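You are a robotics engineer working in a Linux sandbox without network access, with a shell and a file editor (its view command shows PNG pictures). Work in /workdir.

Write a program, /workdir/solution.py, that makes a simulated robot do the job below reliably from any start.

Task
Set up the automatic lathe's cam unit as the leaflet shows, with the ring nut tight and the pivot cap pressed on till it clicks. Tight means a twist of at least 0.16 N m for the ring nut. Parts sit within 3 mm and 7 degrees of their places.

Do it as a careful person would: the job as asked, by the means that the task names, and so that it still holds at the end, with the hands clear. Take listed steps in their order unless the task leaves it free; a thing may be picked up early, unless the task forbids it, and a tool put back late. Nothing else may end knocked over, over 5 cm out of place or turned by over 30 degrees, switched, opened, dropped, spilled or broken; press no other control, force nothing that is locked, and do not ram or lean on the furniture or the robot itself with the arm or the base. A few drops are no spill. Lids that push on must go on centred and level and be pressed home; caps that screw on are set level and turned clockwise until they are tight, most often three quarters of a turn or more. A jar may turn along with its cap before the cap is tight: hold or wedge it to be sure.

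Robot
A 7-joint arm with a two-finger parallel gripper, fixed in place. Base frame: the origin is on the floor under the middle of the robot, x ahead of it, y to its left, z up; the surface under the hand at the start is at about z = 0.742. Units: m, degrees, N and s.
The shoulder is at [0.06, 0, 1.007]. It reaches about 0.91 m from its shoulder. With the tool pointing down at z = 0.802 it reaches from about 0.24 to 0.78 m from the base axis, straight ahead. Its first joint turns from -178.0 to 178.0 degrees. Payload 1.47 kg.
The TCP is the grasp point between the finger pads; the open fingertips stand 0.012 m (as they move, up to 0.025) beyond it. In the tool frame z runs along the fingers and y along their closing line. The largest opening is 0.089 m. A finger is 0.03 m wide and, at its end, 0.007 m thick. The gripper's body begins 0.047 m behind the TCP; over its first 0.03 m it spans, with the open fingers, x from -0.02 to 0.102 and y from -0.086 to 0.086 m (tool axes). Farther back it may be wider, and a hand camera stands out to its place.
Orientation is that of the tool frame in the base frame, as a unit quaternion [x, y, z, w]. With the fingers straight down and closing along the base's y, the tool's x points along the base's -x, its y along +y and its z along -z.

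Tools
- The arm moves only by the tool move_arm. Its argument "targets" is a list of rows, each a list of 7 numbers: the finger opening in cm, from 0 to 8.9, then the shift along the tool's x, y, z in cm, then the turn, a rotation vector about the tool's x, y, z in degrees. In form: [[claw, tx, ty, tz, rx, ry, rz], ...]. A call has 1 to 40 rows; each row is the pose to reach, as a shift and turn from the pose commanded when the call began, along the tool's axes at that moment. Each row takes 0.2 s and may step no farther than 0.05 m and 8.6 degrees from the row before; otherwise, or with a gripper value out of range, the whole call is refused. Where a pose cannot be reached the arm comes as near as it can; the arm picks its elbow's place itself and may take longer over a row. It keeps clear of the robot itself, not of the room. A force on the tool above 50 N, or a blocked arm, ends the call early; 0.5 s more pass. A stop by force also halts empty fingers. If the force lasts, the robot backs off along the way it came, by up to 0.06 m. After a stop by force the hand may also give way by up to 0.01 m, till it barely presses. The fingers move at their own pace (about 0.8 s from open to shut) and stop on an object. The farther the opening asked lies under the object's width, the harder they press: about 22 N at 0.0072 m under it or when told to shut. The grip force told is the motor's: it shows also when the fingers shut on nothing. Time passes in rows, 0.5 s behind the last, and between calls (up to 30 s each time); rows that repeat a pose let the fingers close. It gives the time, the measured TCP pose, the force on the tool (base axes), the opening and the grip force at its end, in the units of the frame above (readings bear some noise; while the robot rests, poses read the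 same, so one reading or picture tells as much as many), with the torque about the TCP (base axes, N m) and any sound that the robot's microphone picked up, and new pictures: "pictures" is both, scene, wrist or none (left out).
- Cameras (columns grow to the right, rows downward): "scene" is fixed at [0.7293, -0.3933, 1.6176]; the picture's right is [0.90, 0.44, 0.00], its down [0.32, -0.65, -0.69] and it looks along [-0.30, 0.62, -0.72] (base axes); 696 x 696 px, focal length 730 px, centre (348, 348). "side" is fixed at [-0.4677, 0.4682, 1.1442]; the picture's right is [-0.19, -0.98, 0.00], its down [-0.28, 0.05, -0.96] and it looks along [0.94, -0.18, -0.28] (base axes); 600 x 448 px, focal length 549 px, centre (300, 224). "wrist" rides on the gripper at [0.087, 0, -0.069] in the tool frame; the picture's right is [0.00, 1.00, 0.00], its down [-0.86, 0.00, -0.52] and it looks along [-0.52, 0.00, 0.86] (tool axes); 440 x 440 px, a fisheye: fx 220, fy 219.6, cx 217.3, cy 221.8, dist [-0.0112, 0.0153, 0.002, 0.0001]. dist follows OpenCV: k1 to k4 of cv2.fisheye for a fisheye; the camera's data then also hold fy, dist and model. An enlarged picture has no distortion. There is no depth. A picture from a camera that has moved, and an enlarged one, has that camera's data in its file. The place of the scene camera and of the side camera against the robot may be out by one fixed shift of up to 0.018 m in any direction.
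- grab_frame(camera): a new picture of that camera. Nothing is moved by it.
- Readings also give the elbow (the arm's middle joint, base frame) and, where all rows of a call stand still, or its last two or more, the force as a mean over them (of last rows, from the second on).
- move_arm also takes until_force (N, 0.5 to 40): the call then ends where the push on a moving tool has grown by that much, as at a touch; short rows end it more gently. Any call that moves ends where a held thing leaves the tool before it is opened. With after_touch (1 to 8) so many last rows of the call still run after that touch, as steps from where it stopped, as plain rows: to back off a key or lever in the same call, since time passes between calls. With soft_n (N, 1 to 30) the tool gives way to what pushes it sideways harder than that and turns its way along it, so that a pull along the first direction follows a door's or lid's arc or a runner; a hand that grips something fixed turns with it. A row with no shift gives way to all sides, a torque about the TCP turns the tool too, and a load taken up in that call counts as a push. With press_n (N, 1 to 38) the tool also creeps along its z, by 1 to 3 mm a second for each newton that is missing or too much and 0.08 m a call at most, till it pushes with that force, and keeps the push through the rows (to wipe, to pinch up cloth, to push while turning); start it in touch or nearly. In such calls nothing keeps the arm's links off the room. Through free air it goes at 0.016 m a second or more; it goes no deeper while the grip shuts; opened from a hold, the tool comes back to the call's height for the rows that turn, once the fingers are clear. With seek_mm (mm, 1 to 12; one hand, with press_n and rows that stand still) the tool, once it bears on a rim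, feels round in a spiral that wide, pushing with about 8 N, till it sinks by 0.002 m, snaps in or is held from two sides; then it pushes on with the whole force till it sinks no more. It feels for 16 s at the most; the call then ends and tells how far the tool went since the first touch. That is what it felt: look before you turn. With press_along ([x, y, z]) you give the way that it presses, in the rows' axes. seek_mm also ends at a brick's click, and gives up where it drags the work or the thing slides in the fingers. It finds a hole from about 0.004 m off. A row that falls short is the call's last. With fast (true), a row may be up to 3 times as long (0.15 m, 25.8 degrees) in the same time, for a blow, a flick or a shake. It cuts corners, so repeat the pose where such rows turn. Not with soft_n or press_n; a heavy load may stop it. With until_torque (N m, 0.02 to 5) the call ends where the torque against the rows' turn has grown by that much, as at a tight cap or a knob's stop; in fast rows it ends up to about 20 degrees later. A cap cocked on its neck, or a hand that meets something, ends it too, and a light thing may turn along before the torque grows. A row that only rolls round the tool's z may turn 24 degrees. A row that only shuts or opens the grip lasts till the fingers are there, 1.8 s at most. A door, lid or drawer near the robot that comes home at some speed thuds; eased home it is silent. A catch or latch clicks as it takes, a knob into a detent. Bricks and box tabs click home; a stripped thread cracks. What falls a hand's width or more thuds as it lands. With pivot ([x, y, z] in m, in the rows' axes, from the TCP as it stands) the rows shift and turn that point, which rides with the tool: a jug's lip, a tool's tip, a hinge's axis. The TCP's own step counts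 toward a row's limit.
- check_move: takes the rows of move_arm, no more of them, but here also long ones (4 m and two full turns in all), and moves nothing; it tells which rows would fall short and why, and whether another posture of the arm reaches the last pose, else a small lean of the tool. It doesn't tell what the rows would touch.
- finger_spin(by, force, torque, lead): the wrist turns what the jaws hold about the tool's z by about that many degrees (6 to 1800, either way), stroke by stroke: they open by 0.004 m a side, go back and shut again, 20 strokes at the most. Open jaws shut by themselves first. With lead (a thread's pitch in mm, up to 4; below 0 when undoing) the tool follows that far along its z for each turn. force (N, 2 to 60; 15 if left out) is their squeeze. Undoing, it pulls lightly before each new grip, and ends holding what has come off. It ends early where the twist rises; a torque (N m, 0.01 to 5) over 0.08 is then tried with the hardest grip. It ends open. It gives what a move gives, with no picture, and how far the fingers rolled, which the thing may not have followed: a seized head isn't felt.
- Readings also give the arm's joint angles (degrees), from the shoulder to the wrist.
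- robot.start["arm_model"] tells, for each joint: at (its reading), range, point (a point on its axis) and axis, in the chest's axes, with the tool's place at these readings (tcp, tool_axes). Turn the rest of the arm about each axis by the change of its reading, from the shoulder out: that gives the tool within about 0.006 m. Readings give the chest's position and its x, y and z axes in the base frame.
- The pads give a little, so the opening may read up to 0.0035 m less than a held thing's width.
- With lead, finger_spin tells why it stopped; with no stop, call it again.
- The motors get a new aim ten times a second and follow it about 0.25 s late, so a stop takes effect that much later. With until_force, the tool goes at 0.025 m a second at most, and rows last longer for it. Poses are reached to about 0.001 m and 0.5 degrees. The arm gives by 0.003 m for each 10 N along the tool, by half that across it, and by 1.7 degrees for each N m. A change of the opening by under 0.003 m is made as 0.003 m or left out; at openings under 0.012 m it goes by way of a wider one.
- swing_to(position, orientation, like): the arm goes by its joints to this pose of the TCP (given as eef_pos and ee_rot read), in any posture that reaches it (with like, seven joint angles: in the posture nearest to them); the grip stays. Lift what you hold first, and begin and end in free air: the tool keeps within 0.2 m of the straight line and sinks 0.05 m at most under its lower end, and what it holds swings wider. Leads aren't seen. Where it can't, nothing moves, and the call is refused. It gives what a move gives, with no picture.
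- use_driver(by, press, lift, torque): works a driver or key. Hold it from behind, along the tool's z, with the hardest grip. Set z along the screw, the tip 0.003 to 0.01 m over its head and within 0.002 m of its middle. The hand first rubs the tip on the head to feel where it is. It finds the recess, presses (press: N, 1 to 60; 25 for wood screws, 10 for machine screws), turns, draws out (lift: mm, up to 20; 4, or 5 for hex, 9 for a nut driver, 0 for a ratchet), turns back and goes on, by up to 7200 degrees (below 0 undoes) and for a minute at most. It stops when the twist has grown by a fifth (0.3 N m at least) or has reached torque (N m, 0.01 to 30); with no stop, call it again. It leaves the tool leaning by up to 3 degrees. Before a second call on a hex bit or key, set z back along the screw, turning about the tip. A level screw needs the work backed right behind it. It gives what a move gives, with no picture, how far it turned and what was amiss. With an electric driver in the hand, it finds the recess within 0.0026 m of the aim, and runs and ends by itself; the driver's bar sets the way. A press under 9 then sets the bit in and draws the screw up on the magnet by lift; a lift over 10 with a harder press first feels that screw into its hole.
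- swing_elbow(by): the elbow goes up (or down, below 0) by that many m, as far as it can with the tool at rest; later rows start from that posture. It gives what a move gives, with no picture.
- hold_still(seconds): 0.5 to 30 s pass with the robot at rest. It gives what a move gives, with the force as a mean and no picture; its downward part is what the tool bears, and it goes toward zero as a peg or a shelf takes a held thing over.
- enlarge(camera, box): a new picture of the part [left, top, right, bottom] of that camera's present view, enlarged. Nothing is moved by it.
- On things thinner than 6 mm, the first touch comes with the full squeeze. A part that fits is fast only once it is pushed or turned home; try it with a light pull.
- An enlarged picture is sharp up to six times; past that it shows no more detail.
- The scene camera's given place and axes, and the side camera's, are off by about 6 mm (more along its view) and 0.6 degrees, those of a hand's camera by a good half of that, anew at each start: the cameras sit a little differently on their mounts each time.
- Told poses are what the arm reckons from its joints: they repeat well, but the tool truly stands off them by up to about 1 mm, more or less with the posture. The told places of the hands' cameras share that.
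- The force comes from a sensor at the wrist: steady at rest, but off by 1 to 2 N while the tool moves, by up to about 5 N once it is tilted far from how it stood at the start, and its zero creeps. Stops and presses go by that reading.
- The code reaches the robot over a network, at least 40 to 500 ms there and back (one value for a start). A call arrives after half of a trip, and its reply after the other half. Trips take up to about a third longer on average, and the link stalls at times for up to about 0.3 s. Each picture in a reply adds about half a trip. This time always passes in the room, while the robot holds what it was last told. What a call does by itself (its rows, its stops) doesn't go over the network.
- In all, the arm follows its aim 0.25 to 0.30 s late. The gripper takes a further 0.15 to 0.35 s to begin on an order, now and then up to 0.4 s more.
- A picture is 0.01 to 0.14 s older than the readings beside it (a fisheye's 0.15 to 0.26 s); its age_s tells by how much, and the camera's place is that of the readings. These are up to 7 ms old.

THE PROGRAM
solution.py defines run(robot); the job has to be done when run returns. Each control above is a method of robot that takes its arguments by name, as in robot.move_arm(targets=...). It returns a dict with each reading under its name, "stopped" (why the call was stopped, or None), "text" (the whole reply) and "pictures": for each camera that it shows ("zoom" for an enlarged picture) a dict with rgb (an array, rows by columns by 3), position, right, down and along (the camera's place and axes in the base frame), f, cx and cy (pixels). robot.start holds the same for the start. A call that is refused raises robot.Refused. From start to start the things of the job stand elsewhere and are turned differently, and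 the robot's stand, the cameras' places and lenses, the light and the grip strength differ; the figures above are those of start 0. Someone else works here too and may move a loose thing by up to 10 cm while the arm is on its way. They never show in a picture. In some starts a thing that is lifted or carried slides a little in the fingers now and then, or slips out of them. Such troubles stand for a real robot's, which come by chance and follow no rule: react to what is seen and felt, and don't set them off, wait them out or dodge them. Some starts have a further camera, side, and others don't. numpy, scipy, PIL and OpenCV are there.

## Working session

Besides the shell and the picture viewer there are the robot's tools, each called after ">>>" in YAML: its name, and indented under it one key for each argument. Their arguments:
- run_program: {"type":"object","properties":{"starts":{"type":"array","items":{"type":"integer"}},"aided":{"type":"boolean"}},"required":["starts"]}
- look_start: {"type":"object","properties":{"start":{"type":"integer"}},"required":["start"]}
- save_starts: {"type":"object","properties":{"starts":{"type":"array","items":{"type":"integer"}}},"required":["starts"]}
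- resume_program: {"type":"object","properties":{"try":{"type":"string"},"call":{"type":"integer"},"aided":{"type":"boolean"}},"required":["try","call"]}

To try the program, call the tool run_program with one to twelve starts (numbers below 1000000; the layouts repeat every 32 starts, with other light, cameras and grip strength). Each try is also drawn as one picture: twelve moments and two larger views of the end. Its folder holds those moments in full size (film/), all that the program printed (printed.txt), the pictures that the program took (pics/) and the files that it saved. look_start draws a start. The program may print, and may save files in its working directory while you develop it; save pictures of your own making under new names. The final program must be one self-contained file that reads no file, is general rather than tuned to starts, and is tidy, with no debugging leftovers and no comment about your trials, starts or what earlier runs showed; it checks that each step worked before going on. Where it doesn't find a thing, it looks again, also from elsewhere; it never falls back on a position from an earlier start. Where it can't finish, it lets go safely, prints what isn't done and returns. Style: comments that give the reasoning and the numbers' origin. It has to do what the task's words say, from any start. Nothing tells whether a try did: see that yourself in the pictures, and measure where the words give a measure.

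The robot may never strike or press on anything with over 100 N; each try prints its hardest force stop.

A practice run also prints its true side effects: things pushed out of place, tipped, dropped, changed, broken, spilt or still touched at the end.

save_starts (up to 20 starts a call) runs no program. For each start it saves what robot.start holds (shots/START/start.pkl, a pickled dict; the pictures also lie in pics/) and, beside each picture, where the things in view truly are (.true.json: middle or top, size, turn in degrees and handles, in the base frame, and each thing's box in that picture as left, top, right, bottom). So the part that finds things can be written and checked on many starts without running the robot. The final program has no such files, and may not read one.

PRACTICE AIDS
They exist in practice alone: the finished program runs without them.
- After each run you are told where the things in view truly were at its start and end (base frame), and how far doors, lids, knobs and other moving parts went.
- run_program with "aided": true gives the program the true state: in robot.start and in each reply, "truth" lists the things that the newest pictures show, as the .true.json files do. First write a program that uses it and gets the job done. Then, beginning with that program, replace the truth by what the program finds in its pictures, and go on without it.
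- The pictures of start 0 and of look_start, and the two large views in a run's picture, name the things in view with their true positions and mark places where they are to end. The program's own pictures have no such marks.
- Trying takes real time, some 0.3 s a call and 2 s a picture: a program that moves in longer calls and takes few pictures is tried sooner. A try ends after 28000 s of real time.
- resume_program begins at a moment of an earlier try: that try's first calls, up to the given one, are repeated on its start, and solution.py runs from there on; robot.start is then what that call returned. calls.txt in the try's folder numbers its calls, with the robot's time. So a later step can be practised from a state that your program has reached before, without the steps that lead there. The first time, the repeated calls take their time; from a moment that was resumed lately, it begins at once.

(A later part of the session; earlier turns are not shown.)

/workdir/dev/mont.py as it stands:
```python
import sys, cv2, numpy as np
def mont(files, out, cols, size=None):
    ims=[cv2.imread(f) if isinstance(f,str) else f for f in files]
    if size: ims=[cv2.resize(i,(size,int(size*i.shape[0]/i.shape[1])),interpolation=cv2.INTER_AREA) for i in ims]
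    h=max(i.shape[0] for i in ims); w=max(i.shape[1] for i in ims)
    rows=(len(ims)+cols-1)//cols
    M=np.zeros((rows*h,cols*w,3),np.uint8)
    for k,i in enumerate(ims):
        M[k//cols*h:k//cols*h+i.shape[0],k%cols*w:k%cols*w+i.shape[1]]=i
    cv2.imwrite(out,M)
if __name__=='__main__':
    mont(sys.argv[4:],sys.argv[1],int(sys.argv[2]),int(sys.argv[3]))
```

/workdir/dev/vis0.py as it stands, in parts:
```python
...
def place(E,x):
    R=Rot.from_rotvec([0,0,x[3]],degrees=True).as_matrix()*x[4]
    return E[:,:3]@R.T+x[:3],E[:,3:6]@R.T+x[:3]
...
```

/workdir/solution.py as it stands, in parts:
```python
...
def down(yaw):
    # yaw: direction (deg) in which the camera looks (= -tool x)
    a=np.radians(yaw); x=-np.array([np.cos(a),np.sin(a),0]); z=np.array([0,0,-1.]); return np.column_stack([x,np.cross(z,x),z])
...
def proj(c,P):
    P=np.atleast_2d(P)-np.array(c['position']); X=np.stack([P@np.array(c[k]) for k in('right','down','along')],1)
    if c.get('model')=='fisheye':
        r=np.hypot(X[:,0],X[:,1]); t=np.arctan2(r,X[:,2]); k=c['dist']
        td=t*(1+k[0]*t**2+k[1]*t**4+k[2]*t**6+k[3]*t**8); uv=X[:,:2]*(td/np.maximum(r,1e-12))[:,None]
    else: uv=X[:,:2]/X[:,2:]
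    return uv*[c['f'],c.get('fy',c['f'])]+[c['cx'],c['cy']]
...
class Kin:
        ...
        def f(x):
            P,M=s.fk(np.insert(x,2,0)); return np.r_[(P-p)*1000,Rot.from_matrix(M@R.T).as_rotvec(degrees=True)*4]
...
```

```bash
cd /workdir; mkdir -p src; cat > src/a_head.py <<'EOF'
"""Set up the automatic lathe's cam unit as its leaflet shows.

The leaflet's order: worm wheel, red, yellow and blue cam onto the flatted shaft (white
marks over the plate's white line), ring nut, spacer onto the pivot post, three levers
(roller at the cams, fork round the guide pin), pivot cap.

Everything is found with the hand camera. Colour blobs on the bench tell roughly where
the parts lie; wire models fitted to edges in enlarged pictures tell it to a few tenths
of a millimetre, on the bench, in the fingers and once more when they are seated.

Lengths are in mm, angles in degrees, forces in N. A pose is x, y, z, turn about the
vertical, and two small tilts (about the base frame's x and y).
"""
from dataclasses import dataclass

import cv2
import numpy as np
from scipy.ndimage import gaussian_filter1d
from scipy.optimize import least_squares
from scipy.spatial.transform import Rotation

UP = np.array([0.0, 0.0, 1.0])
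BENCH_GUESS = 742.0     # the task's figure, good to 10 mm; used only until it is measured


class Failure(Exception):
    """The job can't go on."""


class Retry(Exception):
    """This attempt at a part has failed, but a fresh one may work."""


# ---------------------------------------------------------------- geometry

def wrap(angle):
    return (angle + 180.0) % 360.0 - 180.0


def heading(v):
    return float(np.degrees(np.arctan2(v[1], v[0])))


def toward(angle):
    return np.array([np.cos(np.radians(angle)), np.sin(np.radians(angle)), 0.0])


def turn(rotvec):
    return cv2.Rodrigues(np.radians(np.asarray(rotvec, float)))[0]


def rotvec_of(matrix):
    return Rotation.from_matrix(matrix).as_rotvec(degrees=True)


def make_pose(position, yaw):
    return np.array([*position, yaw, 0.0, 0.0])


def axes_of(pose):
    return turn([pose[4], pose[5], 0]) @ turn([0, 0, pose[3]])


def pose_from(position, axes):
    """The pose of a frame that is less than upside down."""
    hinge = np.cross(UP, axes[:, 2])
    size = np.linalg.norm(hinge)
    tilt = hinge / max(size, 1e-9) * np.degrees(np.arctan2(size, axes[2, 2]))
    return np.array([*position, heading(turn(-tilt) @ axes[:, 0]), *tilt[:2]])


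def placed(points, pose, scale):
    return scale * np.asarray(points, float) @ axes_of(pose).T + pose[:3]


def tool_axes(yaw, lean=0.0):
    """Fingers down, the camera's side toward `yaw`; a lean swings the fingers that way."""
    x = toward(yaw)
    return np.column_stack([x, np.cross(-UP, x), -UP]) @ turn([0, lean, 0])


EOF
cat > src/b_view.py <<'EOF'
# ---------------------------------------------------------------- pictures

class View:
    """A picture with its camera. `mount` (3 shifts, 3 turns) corrects the told place."""

    def __init__(self, picture, mount=np.zeros(6)):
        self.picture = picture
        self.rgb = picture["rgb"].astype(np.float32)
        self.size = np.array(self.rgb.shape[1::-1])
        told = np.column_stack([picture[k] for k in ("right", "down", "along")])
        self.told_axes = Rotation.from_matrix(told).as_matrix()
        self.focal = np.array([picture["f"], picture.get("fy", picture["f"])])
        # The told centre counts from the first pixel's corner, arrays from its middle.
        self.centre = np.array([picture["cx"], picture["cy"]]) - 0.5
        self.set_mount(mount)

    def set_mount(self, mount):
        self.eye = 1000 * np.asarray(self.picture["position"]) + self.told_axes @ mount[:3]
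        self.axes = self.told_axes @ turn(mount[3:])

    def project(self, points):
        p = (points - self.eye) @ self.axes
        if self.picture.get("model") == "fisheye":
            r = np.maximum(np.hypot(p[..., 0], p[..., 1]), 1e-9)
            angle = np.arctan2(r, p[..., 2])
            gain = angle * np.polyval([*self.picture["dist"][::-1], 1], angle ** 2) / r
        else:
            gain = 1 / np.maximum(p[..., 2], 1e-9)
        return p[..., :2] * gain[..., None] * self.focal + self.centre

    def shows(self, pixels, margin=3):
        return np.all((pixels > margin) & (pixels < self.size - 1 - margin), axis=-1)

    def sample(self, pixels, image=None):
        return cv2.remap(self.rgb if image is None else image, pixels.astype(np.float32), None,
                         cv2.INTER_CUBIC, borderMode=cv2.BORDER_REPLICATE)

    def pixels_per_mm(self, point):
        return self.focal[0] / ((point[:3] - self.eye) @ self.axes[:, 2])


# A wire model is an array with a row for each edge point: the point, a second point a
# little farther along the edge, and a sign: +1 or -1 where the left side (seen from
# above) is known to be the brighter or the darker one, 0 for any change of colour.

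def line(a, b, count, sign=0):
    a, b = np.array(a, float), np.array(b, float)
    points = a + np.outer(np.arange(1, count + 1) / (count + 1), b - a)
    ahead = points + 0.1 * (b - a) / np.linalg.norm(b - a)
    return np.column_stack([points, ahead, np.full(count, sign)])


def arc(centre, radius, count, start=0.0, end=360.0, sign=0):
    t = np.radians(start + (end - start) * (np.arange(count) + 0.5) / count)
    points, ahead = (centre + radius * np.column_stack([np.cos(a), np.sin(a), 0 * a])
                     for a in (t, t + 0.01))
    return np.column_stack([points, ahead, np.full(count, sign)])


def white_patch(x0, x1, y0, y1, z, counts):
    corners = [(x0, y0, z), (x1, y0, z), (x1, y1, z), (x0, y1, z), (x0, y0, z)]
    return np.vstack([line(a, b, n, 1) for a, b, n in zip(corners, corners[1:], counts)])


def drawn(view, wires, pose, scale):
    """The pixels of a wire model's points, and the normals there (to the edges' left)."""
    pixels = view.project(placed(wires[:, :3], pose, scale))
    along = view.project(placed(wires[:, 3:6], pose, scale)) - pixels
    along /= np.linalg.norm(along, axis=1, keepdims=True)
    return pixels, np.column_stack([along[:, 1], -along[:, 0]])


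def contrast(slope, level, sign):
    """Edge strength from colour slopes, relative to the brightness so that edges on black
    parts count too; the 30 grey levels keep their grain from counting."""
    strength = np.where(sign != 0, slope.mean(-1) * sign, np.sqrt((slope ** 2).mean(-1)))
    return strength / (level.mean(-1) + 30)


def find_edges(view, wires, pose, scale, reach):
    """The best edge within `reach` pixels across each wire point: pixel, normal, strength."""
    pixels, normals = drawn(view, wires, pose, scale)
    steps = np.arange(-reach - 3, reach + 3.01, 0.25)
    across = pixels[:, None] + normals[:, None] * steps[:, None]
    along = normals[:, None, ::-1] * [1, -1]
    level = np.mean([view.sample(across + k * along) for k in (-2, -1, 0, 1, 2)], axis=0)
    slope = 4 * gaussian_filter1d(level, 3.0, axis=1, order=1)
    strength = contrast(slope, level.mean(1, keepdims=True), wires[:, 6:])
    before, here, after = strength[:, :-2], strength[:, 1:-1], strength[:, 2:]
    steps = steps[1:-1]
    peaks = (here >= before) & (here > after) & (np.abs(steps) <= reach)
    best = np.argmax(np.where(peaks, here * np.exp(-(steps / reach) ** 2), -1), axis=1)
    a, b, c = (v[np.arange(len(best)), best] for v in (before, here, after))
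    found = peaks.any(1) & view.shows(pixels)
    offset = steps[best] + 0.125 * (a - c) / np.minimum(a - 2 * b + c, -1e-9)
    return pixels + normals * np.where(found, offset, 0)[:, None], normals, np.where(found, b, 0)


def edge_errors(view, wires, pose, scale, edges):
    """Pixel distances of the wires from their edges; faint edges (grain) weigh nothing."""
    pixels, normals, strength = edges
    miss = ((view.project(placed(wires[:, :3], pose, scale)) - pixels) * normals).sum(1)
    return miss * np.clip((strength - 0.01) / 0.04, 0, 1)


def search(view, model, poses, scale, radius):
    """Of these poses, each shifted up to `radius` sideways, the one most on edges."""
    step = 0.8
    blur = max(0.5 * step * view.pixels_per_mm(poses[0]), 1.0)
    level = cv2.GaussianBlur(view.rgb, (0, 0), blur)
    slope_v, slope_u = (blur * g for g in np.gradient(level, axis=(0, 1)))
    ticks = step * np.arange(-round(radius / step), round(radius / step) + 1)
    shifts = np.array([(x, y, 0) for x in ticks for y in ticks if np.hypot(x, y) <= radius])
    best_score, best_pose = -np.inf, None
    for pose in poses:
        wires = model(view, pose)
        normals = drawn(view, wires, pose, scale)[1]
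        pixels = view.project(placed(wires[:, :3], pose, scale) + shifts[:, None])
        u, v = np.moveaxis(np.clip(np.rint(pixels), 0, view.size - 1).astype(int), -1, 0)
        slope = slope_u[v, u] * normals[:, :1] + slope_v[v, u] * normals[:, 1:]
        # Saturating makes many fair edges beat a few glaring ones.
        votes = np.tanh(contrast(slope, level[v, u], wires[:, 6]) / 0.08)
        scores = (votes * view.shows(pixels)).mean(1)
        if scores.max() > best_score:
            best_score, best_pose = scores.max(), pose + [*shifts[scores.argmax()], 0, 0, 0]
    return best_pose


def refine(view, model, pose, scale, doubt):
    """Pull a pose onto the picture's edges. `doubt` is how far each of its six figures may
    be off. Gives the pose and the share of the wires that then lie on an edge."""
    prior, per_mm = pose, view.pixels_per_mm(pose)
    for reach in np.maximum(per_mm * np.array([1.5, 1.0, 0.6, 0.4]), 1.5):
        wires = model(view, pose)
        edges = find_edges(view, wires, pose, scale, reach)

        def errors(change):
            miss = edge_errors(view, wires, prior + change * doubt, scale, edges) / (reach / 3)
            return np.concatenate([miss / np.sqrt(1 + miss ** 2), change / 2])

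        pose = prior + least_squares(errors, (pose - prior) / doubt, method="lm",
                                     xtol=1e-4, ftol=1e-4).x * doubt
    pixels, _, strength = find_edges(view, wires, pose, scale, reach)
    miss = np.linalg.norm(pixels - drawn(view, wires, pose, scale)[0], axis=1)
    return pose, float(np.mean((strength > 0.02) & (miss < 0.7 * reach)))


EOF
cat > src/e_arm.py <<'EOF'
# ---------------------------------------------------------------- the arm

OPEN = 89.0
ROLL_LIMIT = 140.0      # the last joint ends at 175; beyond 140 the elbow starts to wander


def tip_length(gap):
    """How far the fingertips stand beyond the TCP (measured by touching the bench)."""
    return float(np.interp(gap, [20, 30, 38, 45, 60, 89], [24.8, 24.4, 23.8, 23.1, 20.6, 11.8]))


class Arm:
    """Moves in the base frame. The joints stick by about half a millimetre, so the commanded
    pose (position, yaw, lean) is kept here rather than taken from the readings."""

    def __init__(self, robot):
        self.robot = robot
        self.reading = start = robot.start
        self.lens = start["pictures"]["wrist"]
        self.mount = np.zeros(6)
        self.opening = min(OPEN, self.gap)
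        model, chest = start["arm_model"], np.array(start["chest axes"])
        origin = 1000 * np.array(start["chest position"])
        self.start_angles = np.array(model["at"])
        self.joint_points = origin + 1000 * np.array(model["point"]) @ chest
        self.joint_axes = np.array(model["axis"]) @ chest
        self.start_frame = self.frame
        self.shoulder = self.joint_points[0]
        self.take_reading_as_command()

    @property
    def gap(self):
        return 1000 * self.reading["finger_gap"]

    @property
    def frame(self):
        """The measured TCP position and tool axes."""
        return (1000 * np.array(self.reading["eef_pos"]),
                Rotation.from_quat(self.reading["ee_rot"]).as_matrix())

    def bearing(self, point):
        return heading(point[:2] - self.shoulder[:2])

    def radius(self, point):
        return float(np.linalg.norm(point[:2] - self.shoulder[:2]))

    def roll(self, point, yaw):
        """The last joint's angle with the tool at this place and yaw."""
        return wrap(self.bearing(point) - yaw)

    def take_reading_as_command(self):
        self.position, axes = self.frame
        self.yaw = heading(np.cross(UP, axes[:, 1]))
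        self.lean = float(np.degrees(np.arcsin(axes[2, 0])))

    def forward(self, angles):
        position, axes = self.start_frame
        for k in reversed(range(7)):
            change = turn(self.joint_axes[k] * (angles[k] - self.start_angles[k]))
            position = change @ (position - self.joint_points[k]) + self.joint_points[k]
            axes = change @ axes
        return position, axes

    def posture(self, position, yaw, lean=0.0):
        """Joint angles for a pose with the elbow straight up (third joint at 0)."""
        def errors(angles):
            at, axes = self.forward(np.insert(angles, 2, 0))
            return np.concatenate([at - position, 200 * (axes - tool_axes(yaw, lean)).ravel()])

        guess = [self.bearing(position), 20, 90, 0, 65, self.roll(position, yaw)]
        return np.insert(least_squares(errors, guess, method="lm").x, 2, 0)

    def reaches(self, position, yaw, lean=0.0):
        """From the arm's model: the wrist's middle lies 247 behind the TCP and 76 aside, and
        at most 649 from the shoulder; 12 less keeps the elbow bent."""
        z = tool_axes(yaw, lean)[:, 2]
        span = position - 247 * z - self.shoulder
        along = span @ z
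        return 220 < np.hypot(along, np.linalg.norm(span - along * z) - 76) < 637

    def rows_to(self, position, yaw, lean, step):
        """Poses along the straight way; the wrist turns the way round that its joint allows."""
        swing = wrap(self.bearing(position) - self.bearing(self.position))
        spin = swing + self.roll(self.position, self.yaw) - self.roll(position, yaw)
        angle = np.hypot(spin, lean - self.lean)
        count = int(max(1, np.ceil(np.linalg.norm(position - self.position) / step),
                        np.ceil(angle / 8.3)))
        return [(self.position + t * (position - self.position), self.yaw + t * spin,
                 self.lean + t * (lean - self.lean)) for t in np.arange(1, count + 1) / count]

    def send(self, poses, **options):
        axes = tool_axes(self.yaw, self.lean)
        rows = [[self.opening / 10, *(axes.T @ (p - self.position) / 10).tolist(),
                 *rotvec_of(axes.T @ tool_axes(yaw, lean)).tolist()] for p, yaw, lean in poses]
        self.reading = self.robot.move_arm(targets=rows, **options)

    def move(self, position, yaw=None, lean=None, step=35.0, **options):
        """Go straight to a pose. False if the move was stopped or fell short."""
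        position = np.array(position, float)
        poses = self.rows_to(position, self.yaw if yaw is None else yaw,
                             self.lean if lean is None else lean, step)
        # 20 rows turn less than half a turn, which keeps the rotation vectors unambiguous.
        for first in range(0, len(poses), 20):
            batch = poses[first:first + 20]
            self.send(batch, **options)
            if self.reading["stopped"] or np.linalg.norm(self.frame[0] - batch[-1][0]) > 8:
                self.note_stop(*batch[-1])
                return False
            self.position, self.yaw, self.lean = batch[-1]
        return True

    def note_stop(self, goal, yaw, lean):
        """After a stop the command lies on the row's line, as far along as the tool got."""
        way, at = goal - self.position, self.frame[0]
        on_line = self.position + way * (way @ (at - self.position)) / max(way @ way, 1e-9)
        if np.hypot(yaw - self.yaw, lean - self.lean) < 0.5 and np.linalg.norm(on_line - at) < 3:
            self.position = on_line
        else:
            self.take_reading_as_command()

    def to_height(self, z, **options):
        return self.move([*self.position[:2], z], **options)

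    def swing(self, position, yaw, lean=0.0):
        """Go by the joints, elbow up. This also makes the commanded pose exactly known."""
        self.reading = self.robot.swing_to(
            position=(position / 1000).tolist(), like=self.posture(position, yaw, lean).tolist(),
            orientation=Rotation.from_matrix(tool_axes(yaw, lean)).as_quat().tolist())
        self.position, self.yaw, self.lean = position, yaw, lean
        if self.reading["stopped"]:
            self.take_reading_as_command()

    def grip(self, opening):
        self.opening = float(np.clip(opening, 0, OPEN))
        self.send([(self.position, self.yaw, self.lean)] * 2)

    def rest(self):
        """Let the arm settle (a picture is up to 0.26 s old) and give the mean force."""
        self.reading = self.robot.hold_still(seconds=0.5)
        return np.array(self.reading["mean force"])

    def wide_view(self):
        self.rest()
        return View(self.robot.grab_frame(camera="wrist")["pictures"]["wrist"], self.mount)

    def close_view(self, point, radius):
        """An enlarged picture of the ball round a point."""
        self.rest()
        # The camera rides on the tool, so the start's camera data serve for aiming.
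        (at, axes), (start_at, start_axes) = self.frame, self.start_frame
        lens = View(self.lens, self.mount)
        point = start_at + start_axes @ axes.T @ (point[:3] - at)
        # Pictures get no sharper beyond 6 times.
        half = np.clip(lens.focal[0] * radius / np.linalg.norm(point - lens.eye),
                       lens.size[0] / 12, lens.size[0] / 3)
        middle = np.clip(lens.project(point), half, lens.size - half)
        box = np.rint([*(middle - half), *(middle + half)]).astype(int).tolist()
        return View(self.robot.enlarge(camera="wrist", box=box)["pictures"]["zoom"], self.mount)


EOF
cat > src/c_unit.py <<'EOF'
# ---------------------------------------------------------------- the unit

# The kit's dimensions were measured by triangulation in hand camera pictures. They all
# share one scale factor, which is measured anew from the plate's label and line.
# The unit's frame: origin on the plate's top at the shaft, x along the levers toward the
# guide pin; the white line runs along -y.
SHAFT = np.array([0.0, 0.0, 79.5])          # the three tips
POST = np.array([50.0, -29.8, 75.5])
PIN = np.array([85.1, -29.8, 60.5])
PLATE_THICKNESS = 14.5
LABEL_MIDDLE = np.array([60.2, -53.8, 0.0])
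MARKINGS_MIDDLE = np.array([45.0, -42.0, 0.0])
MARKINGS = np.vstack([white_patch(27.72, 92.64, -60.8, -46.82, 0, (24, 10, 24, 10)),
                      white_patch(-1.0, 1.0, -52.0, -20.0, 0, (1, 14, 0, 14))])


def markings(view, pose):
    return MARKINGS


def fit_markings(view, pose, scale, radius):
    """The plate's pose by one picture; a loose height stands in for the unknown scale."""
    pose = search(view, markings, [pose + [0, 0, 0, a, 0, 0] for a in (-2, 0, 2)], scale, radius)
    for _ in range(2):
        pose, share = refine(view, markings, pose, scale, np.array([15, 15, 20, 3, 0.4, 0.4]))
    return pose, share


def calibrate(sightings, scale):
    """The plate's pose, the kit's scale and the camera's mount error that together explain
    several sightings (view, pose at this scale), with the median miss in pixels."""
    edges = [find_edges(view, MARKINGS, pose, scale, 2.0) for view, pose in sightings]
    # The task gives the mount error as about 3.5 mm and 0.35 degrees. The told tool
    # positions scatter by some 0.15 mm between postures, so each view may shift that much.
    doubt = np.array([3.5] * 3 + [0.35] * 3 + [0.15] * 3 * len(sightings))

    def misses(x):
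        for (view, _), found, shift in zip(sightings, edges, x[11:].reshape(-1, 3)):
            view.set_mount(x[5:11])
            yield edge_errors(view, MARKINGS, make_pose(x[:3] + shift, x[3]), x[4], found)

    x = np.concatenate([sightings[-1][1][:4], [scale], 0 * doubt])
    for loss in ("linear", "soft_l1"):
        x = least_squares(lambda x: np.concatenate([*misses(x), 0.4 * x[5:] / doubt]), x,
                          loss=loss, f_scale=0.5, x_scale="jac").x
    return make_pose(x[:3], x[3]), x[4], x[5:11], np.median(np.abs([*misses(x)]))


EOF
cat > src/d_bench.py <<'EOF'
# ---------------------------------------------------------------- the bench from above

class Plan:
    """A hand camera picture laid out on a level plane, one pixel to the millimetre."""

    def __init__(self, view, middle, half, z):
        self.corner = np.array([middle[0] - half, middle[1] - half, z])
        x, y = np.meshgrid(np.arange(2 * half), np.arange(2 * half))
        points = self.corner + np.dstack([x, y, 0 * x])
        pixels = view.project(points)
        self.rgb = np.clip(view.sample(pixels), 0, 255)
        # The open fingertips reach up to row 255; the lens goes dark 225 from its centre.
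        self.seen = (view.shows(pixels) & (pixels[..., 1] < 245)
                     & (np.linalg.norm(pixels - view.centre, axis=-1) < 220))

    def point(self, pixel):
        return self.corner + [pixel[0], pixel[1], 0]


def blobs(mask, least):
    """The pixels (column, row) of each connected patch with at least that area."""
    count, index, stats, _ = cv2.connectedComponentsWithStats(mask.astype(np.uint8))
    return [np.argwhere(index == k)[:, ::-1] for k in range(1, count)
            if stats[k, cv2.CC_STAT_AREA] >= least]


def disc(size):
    return cv2.getStructuringElement(cv2.MORPH_ELLIPSE, (size, size))


def oblong(pixels):
    """Middle, length, width and direction of the tightest rectangle."""
    middle, (a, b), angle = cv2.minAreaRect(pixels.astype(np.float32))
    return (middle, a, b, angle) if a >= b else (middle, b, a, angle + 90)


def label_guesses(plan):
    """Middle, direction and scale of each bright strip shaped like the 65 x 14 label."""
    pale = plan.rgb.min(axis=2)
    ground = cv2.medianBlur(pale.astype(np.uint8), 51)
    bright = ((pale > 1.25 * ground + 15) & plan.seen).astype(np.uint8)
    guesses = []
    for pixels in blobs(cv2.morphologyEx(bright, cv2.MORPH_CLOSE, disc(5)), 500):
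        middle, length, width, angle = oblong(pixels)
        if 55 < length < 82 and 10 < width < 22:
            guesses.append((plan.point(middle), angle, length / 65))
    return guesses


EOF
cat > dev/collect.py <<'EOF'
import pickle
def find_unit(arm):
    scene = View(arm.robot.start["pictures"]["scene"])
    aim = scene.eye + scene.axes[:, 2] * (BENCH_GUESS - scene.eye[2]) / scene.axes[2, 2]
    for swing in (0, 30, -30):
        b = arm.bearing(aim) + swing
        spot = np.array([*arm.shoulder[:2], BENCH_GUESS]) + 520 * toward(b)
        arm.swing(spot + 230 * UP, b, 40)
        v = arm.wide_view(); rec(arm,'first',v)
        plan = Plan(v, spot + 80 * toward(b), 300, BENCH_GUESS + PLATE_THICKNESS)
        for middle, angle, scale in label_guesses(plan):
            view = arm.close_view(middle, 90)
            fits = [fit_markings(view, make_pose(middle - scale * turn([0, 0, a]) @ LABEL_MIDDLE, a), scale, 5) for a in (angle, angle + 180)]
            pose, share = max(fits, key=lambda f: f[1]); print('label', middle, angle, scale, [f[1] for f in fits])
            if share > 0.8: return view, pose, scale
OUT=[]
def rec(arm,tag,view,**k): OUT.append(dict(tag=tag,pic=view.picture,frame=arm.frame,gap=arm.gap,**k))
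def run(robot):
    np.set_printoptions(precision=2,suppress=True)
    arm=Arm(robot); T=[t for t in robot.start['truth'] if t['name']!='leaflet']
    view,pose,scale=find_unit(arm)
    S=[(view,pose)]
    k=(BENCH_GUESS+PLATE_THICKNESS-view.eye[2])/(pose[2]-view.eye[2]); pose=make_pose(view.eye+k*(pose[:3]-view.eye),pose[3]); scale*=k; S=[(view,pose)]
    for dy,lean,at in ((90,10,(45,-90,150)),(0,20,(45,-55,150)),(0,-15,(45,-55,140)),(180,-15,(45,-55,140)),(180,20,(45,-55,150))):
        arm.move(placed(at,pose,1),pose[3]+dy,lean)
        v=arm.close_view(placed(MARKINGS_MIDDLE,pose,scale),75); rec(arm,'cal',v)
        p,sh=fit_markings(v,pose,scale,25); S.append((v,p)); print(round(sh,2),end=' ')
    unit,scale,arm.mount,miss=calibrate(S,scale); bench=unit[2]-PLATE_THICKNESS*scale
    print(unit,scale,arm.mount,miss,'bench',bench,T[0]['foot_top_z'])
    for x in (-200,45,290):
        p=placed((x,-150,190),unit,1)
        while not arm.reaches(p,unit[3]+90,35): p=p-10*toward(arm.bearing(p))
        arm.move(p,unit[3]+90,35); rec(arm,'survey',arm.wide_view())
    arm.move(placed((45,-100,150),unit,1),unit[3]+90,0)
    if PARTS:
      for t in sorted(T,key=lambda t:heading(t['centre'])):
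        c=1000*np.array(t['centre']); c[2]=bench; b=arm.bearing(c); n=t['name']
        if not arm.reaches(c+140*UP,b): continue
        arm.grip(OPEN)
        y0=t['yaw'] if abs(arm.roll(c,t['yaw']))<=90 else t['yaw']+180
        y1=y0+(90 if arm.roll(c,y0)>0 else -90)
        arm.move(c+140*UP,y1); rec(arm,'hoverwide',arm.wide_view(),truth=t); rec(arm,'hover',arm.close_view(c+8*UP,t['size'][0]*500+15),truth=t)
        arm.move(c+140*UP,y0); arm.move(c+75*UP,y0); rec(arm,'near',arm.close_view(c+8*UP,t['size'][0]*500+8),truth=t)
        arm.move(c+140*UP)
    pickle.dump(dict(out=OUT,unit=unit,scale=scale,mount=arm.mount,bench=bench,truth=robot.start['truth']),open('out.pkl','wb'))
PARTS=True
EOF
cat src/[a-e]_*.py dev/collect.py > solution.py; python3 -c "import solution"
```

```text
(no output)
```

>>> run_program:
  starts: [4,5]
  aided: true

```text
start 4: the program crashed; ended at 13 s after 11 calls; force stops 0; side effects: none; picture: runs/006_start4/film.png
truly, at the start (base frame, m): worm wheel middle [0.554, 0.424, 0.744], turned -75.0 degrees; red plate cam middle [0.236, 0.557, 0.744], turned -134.0 degrees; yellow plate cam middle [0.391, 0.54, 0.744], turned 5.0 degrees; blue plate cam middle [0.285, 0.337, 0.744], turned -141.0 degrees; lever spacer middle [0.31, 0.445, 0.744], turned -66.0 degrees; follower lever middle [0.413, 0.193, 0.744], turned 121.0 degrees; follower lever middle [0.562, 0.118, 0.744], turned -95.0 degrees; follower lever middle [0.595, 0.273, 0.744], turned 38.0 degrees; ring nut middle [0.589, 0.356, 0.744], turned -17.0 degrees; pivot cap middle [0.224, 0.385, 0.745], turned -162.0 degrees
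truly, at the end (base frame, m): worm wheel middle [0.554, 0.424, 0.744], turned -75.0 degrees; red plate cam middle [0.236, 0.557, 0.744], turned -134.0 degrees; yellow plate cam middle [0.391, 0.54, 0.744], turned 5.0 degrees; blue plate cam middle [0.285, 0.337, 0.744], turned -141.0 degrees; lever spacer middle [0.31, 0.445, 0.744], turned -66.0 degrees; follower lever middle [0.413, 0.193, 0.744], turned 121.0 degrees; follower lever middle [0.562, 0.118, 0.744], turned -95.0 degrees; follower lever middle [0.595, 0.273, 0.744], turned 38.0 degrees; ring nut middle [0.589, 0.356, 0.744], turned -17.0 degrees; pivot cap middle [0.224, 0.385, 0.745], turned -162.0 degrees; leaflet middle [0.657, 0.611, 0.869], turned -54.0 degrees
label [570.82 566.46 756.5 ] 127.34934997558594 0.938814955491286 [0.29896907216494845, 0.28865979381443296]
Traceback (most recent call last):
  File "solution.py", line 506, in run
    view,pose,scale=find_unit(arm)
    ^^^^^^^^^^^^^^^
TypeError: cannot unpack non-iterable NoneType object

start 5: the program crashed; ended at 10 s after 9 calls; force stops 0; side effects: none; picture: runs/006_start5/film.png
truly, at the start (base frame, m): worm wheel middle [0.455, 0.501, 0.752], turned -102.0 degrees; red plate cam middle [0.334, 0.595, 0.751], turned 28.0 degrees; yellow plate cam middle [0.157, 0.44, 0.751], turned 151.0 degrees; blue plate cam middle [0.359, 0.292, 0.751], turned -94.0 degrees; lever spacer middle [0.389, 0.11, 0.752], turned 151.0 degrees; follower lever middle [0.52, 0.071, 0.751], turned 48.0 degrees; follower lever middle [0.467, 0.19, 0.751], turned 177.0 degrees; follower lever middle [0.627, 0.197, 0.751], turned 139.0 degrees; ring nut middle [0.184, 0.651, 0.751], turned 125.0 degrees; pivot cap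 middle [0.314, 0.389, 0.753], turned -113.0 degrees
truly, at the end (base frame, m): worm wheel middle [0.455, 0.501, 0.752], turned -102.0 degrees; red plate cam middle [0.334, 0.595, 0.751], turned 28.0 degrees; yellow plate cam middle [0.157, 0.44, 0.751], turned 151.0 degrees; blue plate cam middle [0.359, 0.292, 0.751], turned -94.0 degrees; lever spacer middle [0.389, 0.11, 0.752], turned 151.0 degrees; follower lever middle [0.52, 0.071, 0.751], turned 48.0 degrees; follower lever middle [0.467, 0.19, 0.751], turned 177.0 degrees; follower lever middle [0.627, 0.197, 0.751], turned 139.0 degrees; ring nut middle [0.184, 0.651, 0.751], turned 125.0 degrees; pivot cap middle [0.314, 0.389, 0.753], turned -113.0 degrees
Traceback (most recent call last):
  File "solution.py", line 506, in run
    view,pose,scale=find_unit(arm)
    ^^^^^^^^^^^^^^^
TypeError: cannot unpack non-iterable NoneType object
```

```bash
cd /workdir; ls runs/006_start4/pics; python3 dev/mont.py view/a.png 2 440 runs/006_start[45]/pics/001_wrist.png
```

```text
000_scene.json
000_scene.png
000_side.json
000_side.png
000_wrist.json
000_wrist.png
003_wrist.json
003_wrist.png
007_wrist.json
007_wrist.png
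010_wrist.json
010_wrist.png
013_zoom.json
013_zoom.png[ WARN:0@0.007] global loadsave.cpp:275 findDecoder imread_('runs/006_start[45]/pics/001_wrist.png'): can't open/read file: check file path/integrity
Traceback (most recent call last):
  File "/workdir/dev/mont.py", line 12, in <module>
    mont(sys.argv[4:],sys.argv[1],int(sys.argv[2]),int(sys.argv[3]))
    ~~~~^^^^^^^^^^^^^^^^^^^^^^^^^^^^^^^^^^^^^^^^^^^^^^^^^^^^^^^^^^^^
  File "/workdir/dev/mont.py", line 4, in mont
    if size: ims=[cv2.resize(i,(size,int(size*i.shape[0]/i.shape[1])),interpolation=cv2.INTER_AREA) for i in ims]
                                              ^^^^^^^
AttributeError: 'NoneType' object has no attribute 'shape'
```

View /workdir/view/a.png

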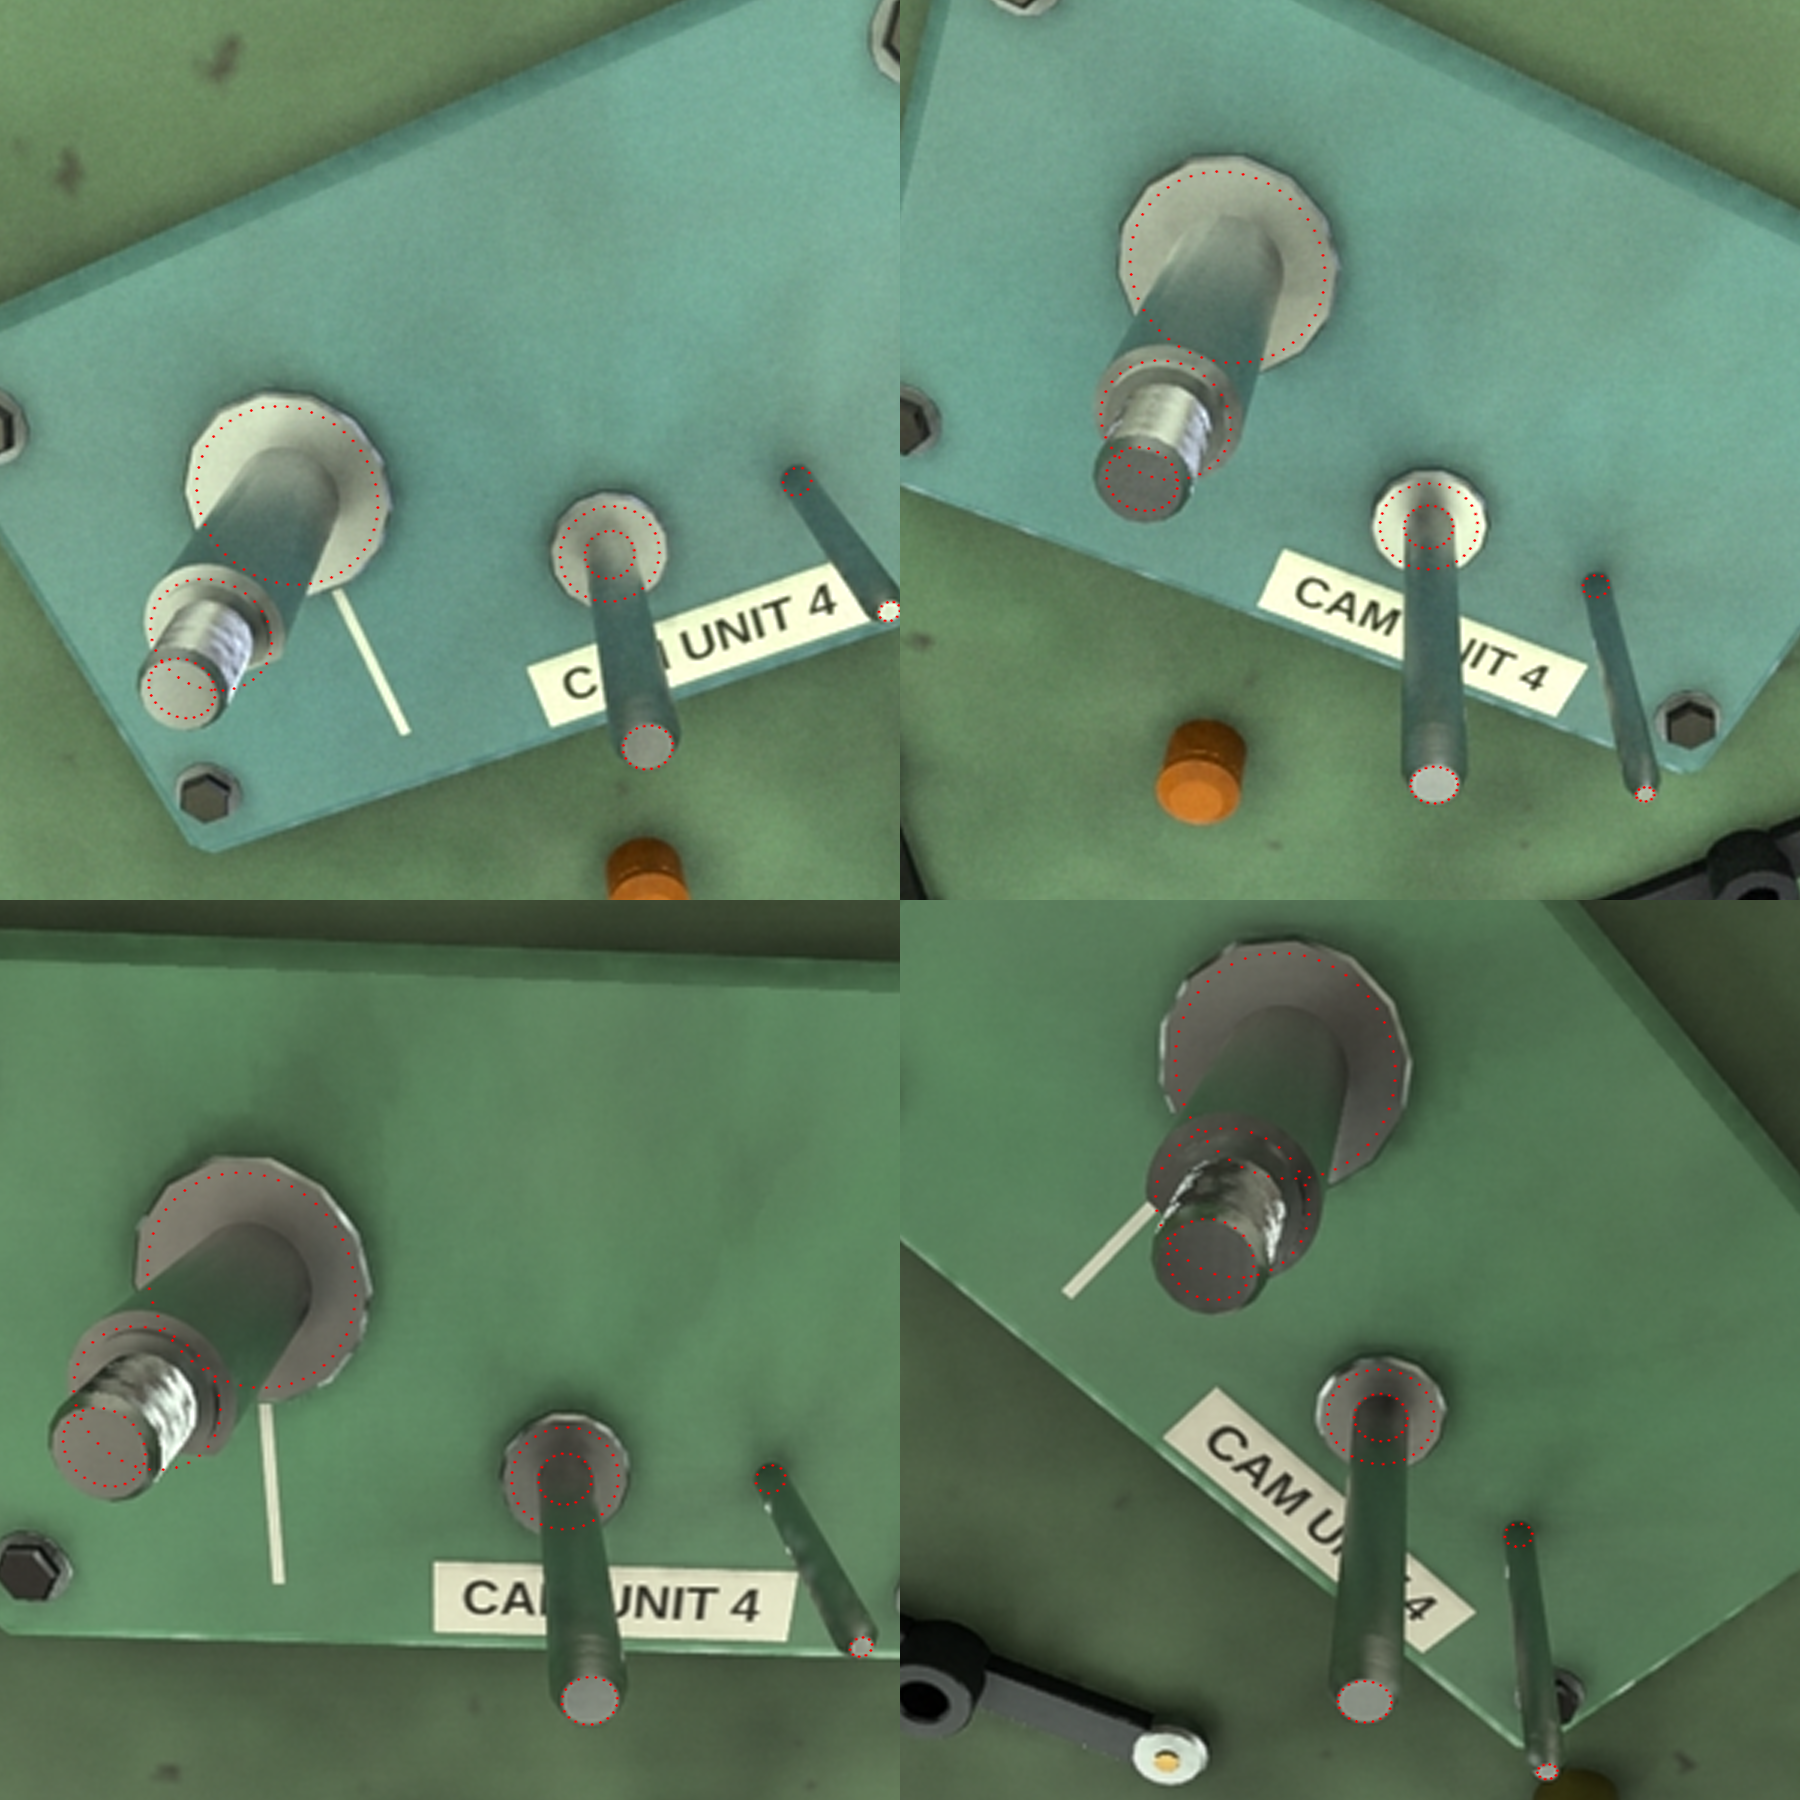

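```bash
cd /workdir; rm view/a.png; python3 dev/mont.py view/a.png 2 440 runs/006_start[45]/pics/003_wrist.png
```

```text
(no output)
```

View /workdir/view/a.png

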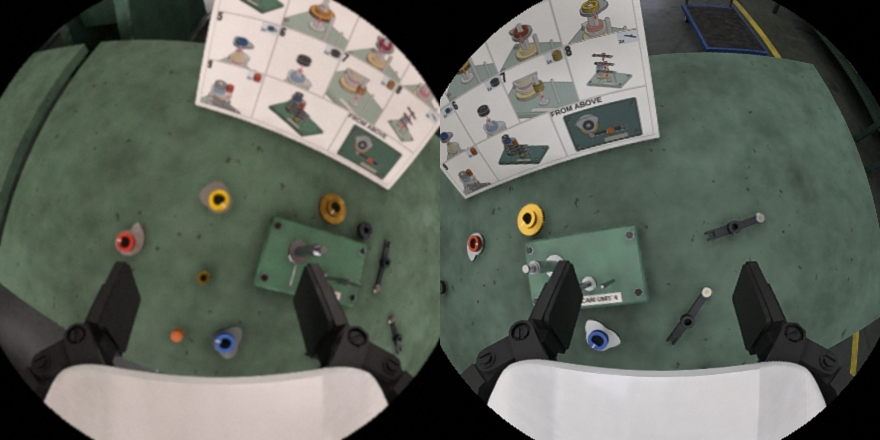

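```bash
cd /workdir; python3 - <<'EOF'
import re
s=open('dev/collect.py').read()
s=s.replace("520 * toward(b)","400 * toward(b)").replace("230 * UP, b, 40)","230 * UP, b, 25)").replace("spot + 80 * toward(b)","spot + 150 * toward(b)")
s=s.replace("""    for x in (-200,45,290):
        p=placed((x,-150,190),unit,1)
        while not arm.reaches(p,unit[3]+90,35): p=p-10*toward(arm.bearing(p))
        arm.move(p,unit[3]+90,35); rec(arm,'survey',arm.wide_view())
""","""    for x,dy in ((-180,180),(45,180),(45,0),(270,0)):
        p=placed((x,-50,200),unit,1)
        while not arm.reaches(p,0): p=p-10*toward(arm.bearing(p))
        y=arm.bearing(p)-np.clip(arm.roll(p,unit[3]+dy),-125,125)
        arm.move(p,y,0); rec(arm,'survey',arm.wide_view())
""")
open('dev/collect.py','w').write(s)
EOF
cat src/[a-e]_*.py dev/collect.py > solution.py
```

```text
(no output)
```

>>> run_program:
  starts: [4,5,9]
  aided: true

```text
start 4: the program ran to its end; ended at 170 s after 145 calls; force stops 0; side effects: none; picture: runs/007_start4/film.png
truly, at the start (base frame, m): worm wheel middle [0.554, 0.424, 0.744], turned -75.0 degrees; red plate cam middle [0.236, 0.557, 0.744], turned -134.0 degrees; yellow plate cam middle [0.391, 0.54, 0.744], turned 5.0 degrees; blue plate cam middle [0.285, 0.337, 0.744], turned -141.0 degrees; lever spacer middle [0.31, 0.445, 0.744], turned -66.0 degrees; follower lever middle [0.413, 0.193, 0.744], turned 121.0 degrees; follower lever middle [0.562, 0.118, 0.744], turned -95.0 degrees; follower lever middle [0.595, 0.273, 0.744], turned 38.0 degrees; ring nut middle [0.589, 0.356, 0.744], turned -17.0 degrees; pivot cap middle [0.224, 0.385, 0.745], turned -162.0 degrees
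truly, at the end (base frame, m): worm wheel middle [0.554, 0.424, 0.744], turned -75.0 degrees; red plate cam middle [0.236, 0.557, 0.744], turned -134.0 degrees; yellow plate cam middle [0.391, 0.54, 0.744], turned 5.0 degrees; blue plate cam middle [0.285, 0.337, 0.744], turned -141.0 degrees; lever spacer middle [0.31, 0.445, 0.744], turned -66.0 degrees; follower lever middle [0.413, 0.193, 0.744], turned 121.0 degrees; follower lever middle [0.562, 0.118, 0.744], turned -95.0 degrees; follower lever middle [0.595, 0.273, 0.744], turned 38.0 degrees; ring nut middle [0.589, 0.356, 0.744], turned -17.0 degrees; pivot cap middle [0.224, 0.385, 0.745], turned -162.0 degrees; leaflet middle [0.657, 0.611, 0.869], turned -54.0 degrees
label [456.34 315.56 756.5 ] 133.02506637573242 1.0564685528094953 [0.7010309278350515, 1.0]
1.0 1.0 0.98 1.0 1.0 [454.69 400.48 751.08 312.87   0.     0.  ] 1.0227681050391673 [ 0.35 -2.49  3.63 -0.19 -0.31 -0.34] 0.11911266817266167 bench 736.2541927125125 [0.736, 0.753]

start 5: the program ran to its end; ended at 172 s after 145 calls; force stops 0; side effects: none; picture: runs/007_start5/film.png
truly, at the start (base frame, m): worm wheel middle [0.455, 0.501, 0.752], turned -102.0 degrees; red plate cam middle [0.334, 0.595, 0.751], turned 28.0 degrees; yellow plate cam middle [0.157, 0.44, 0.751], turned 151.0 degrees; blue plate cam middle [0.359, 0.292, 0.751], turned -94.0 degrees; lever spacer middle [0.389, 0.11, 0.752], turned 151.0 degrees; follower lever middle [0.52, 0.071, 0.751], turned 48.0 degrees; follower lever middle [0.467, 0.19, 0.751], turned 177.0 degrees; follower lever middle [0.627, 0.197, 0.751], turned 139.0 degrees; ring nut middle [0.184, 0.651, 0.751], turned 125.0 degrees; pivot cap middle [0.314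, 0.389, 0.753], turned -113.0 degrees
truly, at the end (base frame, m): worm wheel middle [0.455, 0.501, 0.752], turned -102.0 degrees; red plate cam middle [0.334, 0.595, 0.751], turned 28.0 degrees; yellow plate cam middle [0.157, 0.44, 0.751], turned 151.0 degrees; blue plate cam middle [0.359, 0.292, 0.751], turned -94.0 degrees; lever spacer middle [0.389, 0.11, 0.752], turned 151.0 degrees; follower lever middle [0.52, 0.071, 0.751], turned 48.0 degrees; follower lever middle [0.467, 0.19, 0.751], turned 177.0 degrees; follower lever middle [0.627, 0.197, 0.751], turned 139.0 degrees; ring nut middle [0.184, 0.651, 0.751], turned 125.0 degrees; pivot cap middle [0.314, 0.389, 0.753], turned -113.0 degrees; leaflet middle [0.616, 0.607, 0.88], turned -46.0 degrees
label [418.87 319.46 756.5 ] 130.91438674926758 1.0998183030348558 [0.711340206185567, 1.0]
1.0 1.0 0.98 1.0 1.0 [421.22 407.62 758.89 310.4    0.     0.  ] 1.073324396392342 [ 0.98 -1.56  0.45 -0.08 -0.55 -0.1 ] 0.04731260943001188 bench 743.3259554304468 [0.743, 0.761]

start 9: the program ran to its end; ended at 208 s after 145 calls; force stops 0; side effects: none; picture: runs/007_start9/film.png
truly, at the start (base frame, m): worm wheel middle [0.219, 0.5, 0.741], turned -108.0 degrees; red plate cam middle [0.144, 0.44, 0.74], turned 155.0 degrees; yellow plate cam middle [0.346, 0.565, 0.74], turned -115.0 degrees; blue plate cam middle [0.47, 0.506, 0.74], turned -169.0 degrees; lever spacer middle [0.64, 0.356, 0.741], turned 48.0 degrees; follower lever middle [0.344, 0.363, 0.74], turned 110.0 degrees; follower lever middle [0.575, 0.146, 0.74], turned -65.0 degrees; follower lever middle [0.734, 0.131, 0.74], turned -73.0 degrees; ring nut middle [0.442, 0.203, 0.74], turned 53.0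 degrees; pivot cap middle [0.247, 0.307, 0.741], turned 159.0 degrees
truly, at the end (base frame, m): worm wheel middle [0.219, 0.5, 0.741], turned -108.0 degrees; red plate cam middle [0.144, 0.44, 0.74], turned 155.0 degrees; yellow plate cam middle [0.346, 0.565, 0.74], turned -115.0 degrees; blue plate cam middle [0.47, 0.506, 0.74], turned -169.0 degrees; lever spacer middle [0.64, 0.356, 0.741], turned 48.0 degrees; follower lever middle [0.344, 0.363, 0.74], turned 110.0 degrees; follower lever middle [0.575, 0.146, 0.74], turned -65.0 degrees; follower lever middle [0.734, 0.131, 0.74], turned -73.0 degrees; ring nut middle [0.442, 0.203, 0.74], turned 53.0 degrees; pivot cap middle [0.247, 0.307, 0.741], turned 159.0 degrees
label [460.41 278.29 756.5 ] 130.31410217285156 1.0017484224759616 [0.7216494845360825, 1.0]
1.0 1.0 1.0 1.0 1.0 [467.78 357.74 747.4  310.07   0.     0.  ] 0.9986467958467751 [-0.12 -1.03  1.82  0.17  0.2   0.05] 0.05436286539523438 bench 732.9214960141187 [0.732, 0.749]
```

```bash
cd /workdir; for s in 4 5 9; do cp runs/007_start$s/out.pkl data/c$s.pkl; done; cat > dev/dv.py <<'EOF'
import sys,glob,pickle,time; sys.path.insert(0,'dev')
from mont import mont
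exec(''.join(open(f).read() for f in sorted(glob.glob('src/[a-z]*_*.py'))))
np.set_printoptions(precision=2,suppress=True,linewidth=200)
def load(n): return pickle.load(open(f'data/{n}.pkl','rb'))
def draw(v,P,scale=1,col=(255,0,255),im=None,gamma=0.7):
    if im is None: im=cv2.resize((255*(v.picture['rgb'][...,::-1]/255.)**gamma).astype(np.uint8),None,fx=scale,fy=scale,interpolation=cv2.INTER_CUBIC)
    for u in v.project(P):
        if np.abs(u).max()<2000: cv2.circle(im,tuple(np.round(((u+.5)*scale-.5)*16).astype(int).tolist()),14,col,-1,cv2.LINE_AA,4)
    return im
def short(n): return dict(zip(['worm wheel','red plate cam','yellow plate cam','blue plate cam','lever spacer','follower lever','ring nut','pivot cap','leaflet'],'wheel red yellow blue spacer lever nut cap leaflet'.split()))[n]
EOF
python3 - <<'EOF'
exec(open('dev/dv.py').read())
D=load('c5'); ims=[];lev=[]
for d in D['out']:
    if d['tag']=='near' or d['tag']=='hover' and 'follower' in d['truth']['name']:
        t=d['truth']; v=View(d['pic'],D['mount']); s=D['scale']; n=short(t['name'])
        pose=make_pose([t['centre'][0]*1000,t['centre'][1]*1000,D['bench']],t['yaw'])
        z={'wheel':16.5,'spacer':16.5,'cap':17.5,'lever':5.5}.get(n,15)
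        hx,hy,k=(55,20,8) if n=='lever' else (36,36,6) if n in('wheel','red','yellow','blue') else (18,18,12)
        x,y=np.meshgrid(np.arange(-hx*k,hx*k)/k,-np.arange(-hy*k,hy*k)/k)
        im=v.sample(v.project(placed(np.dstack([x,y,0*x+z]),pose,s))); im=(255*(np.clip(im,0,255)/255)**0.6).astype(np.uint8)[...,::-1].copy()
        for a in range(-55,56,5):
            for b in range(-35,36,5): cv2.circle(im,((a+hx)*k,(b+hy)*k),2 if a==b==0 else 1,(255,255,0) if a%10==0==b%10 else (160,160,0),-1)
        (lev if n=='lever' else ims).append(im)
mont(ims,'view/a.png',4); mont(lev[:4],'view/b.png',2)
EOF
```

```text
(no output)
```

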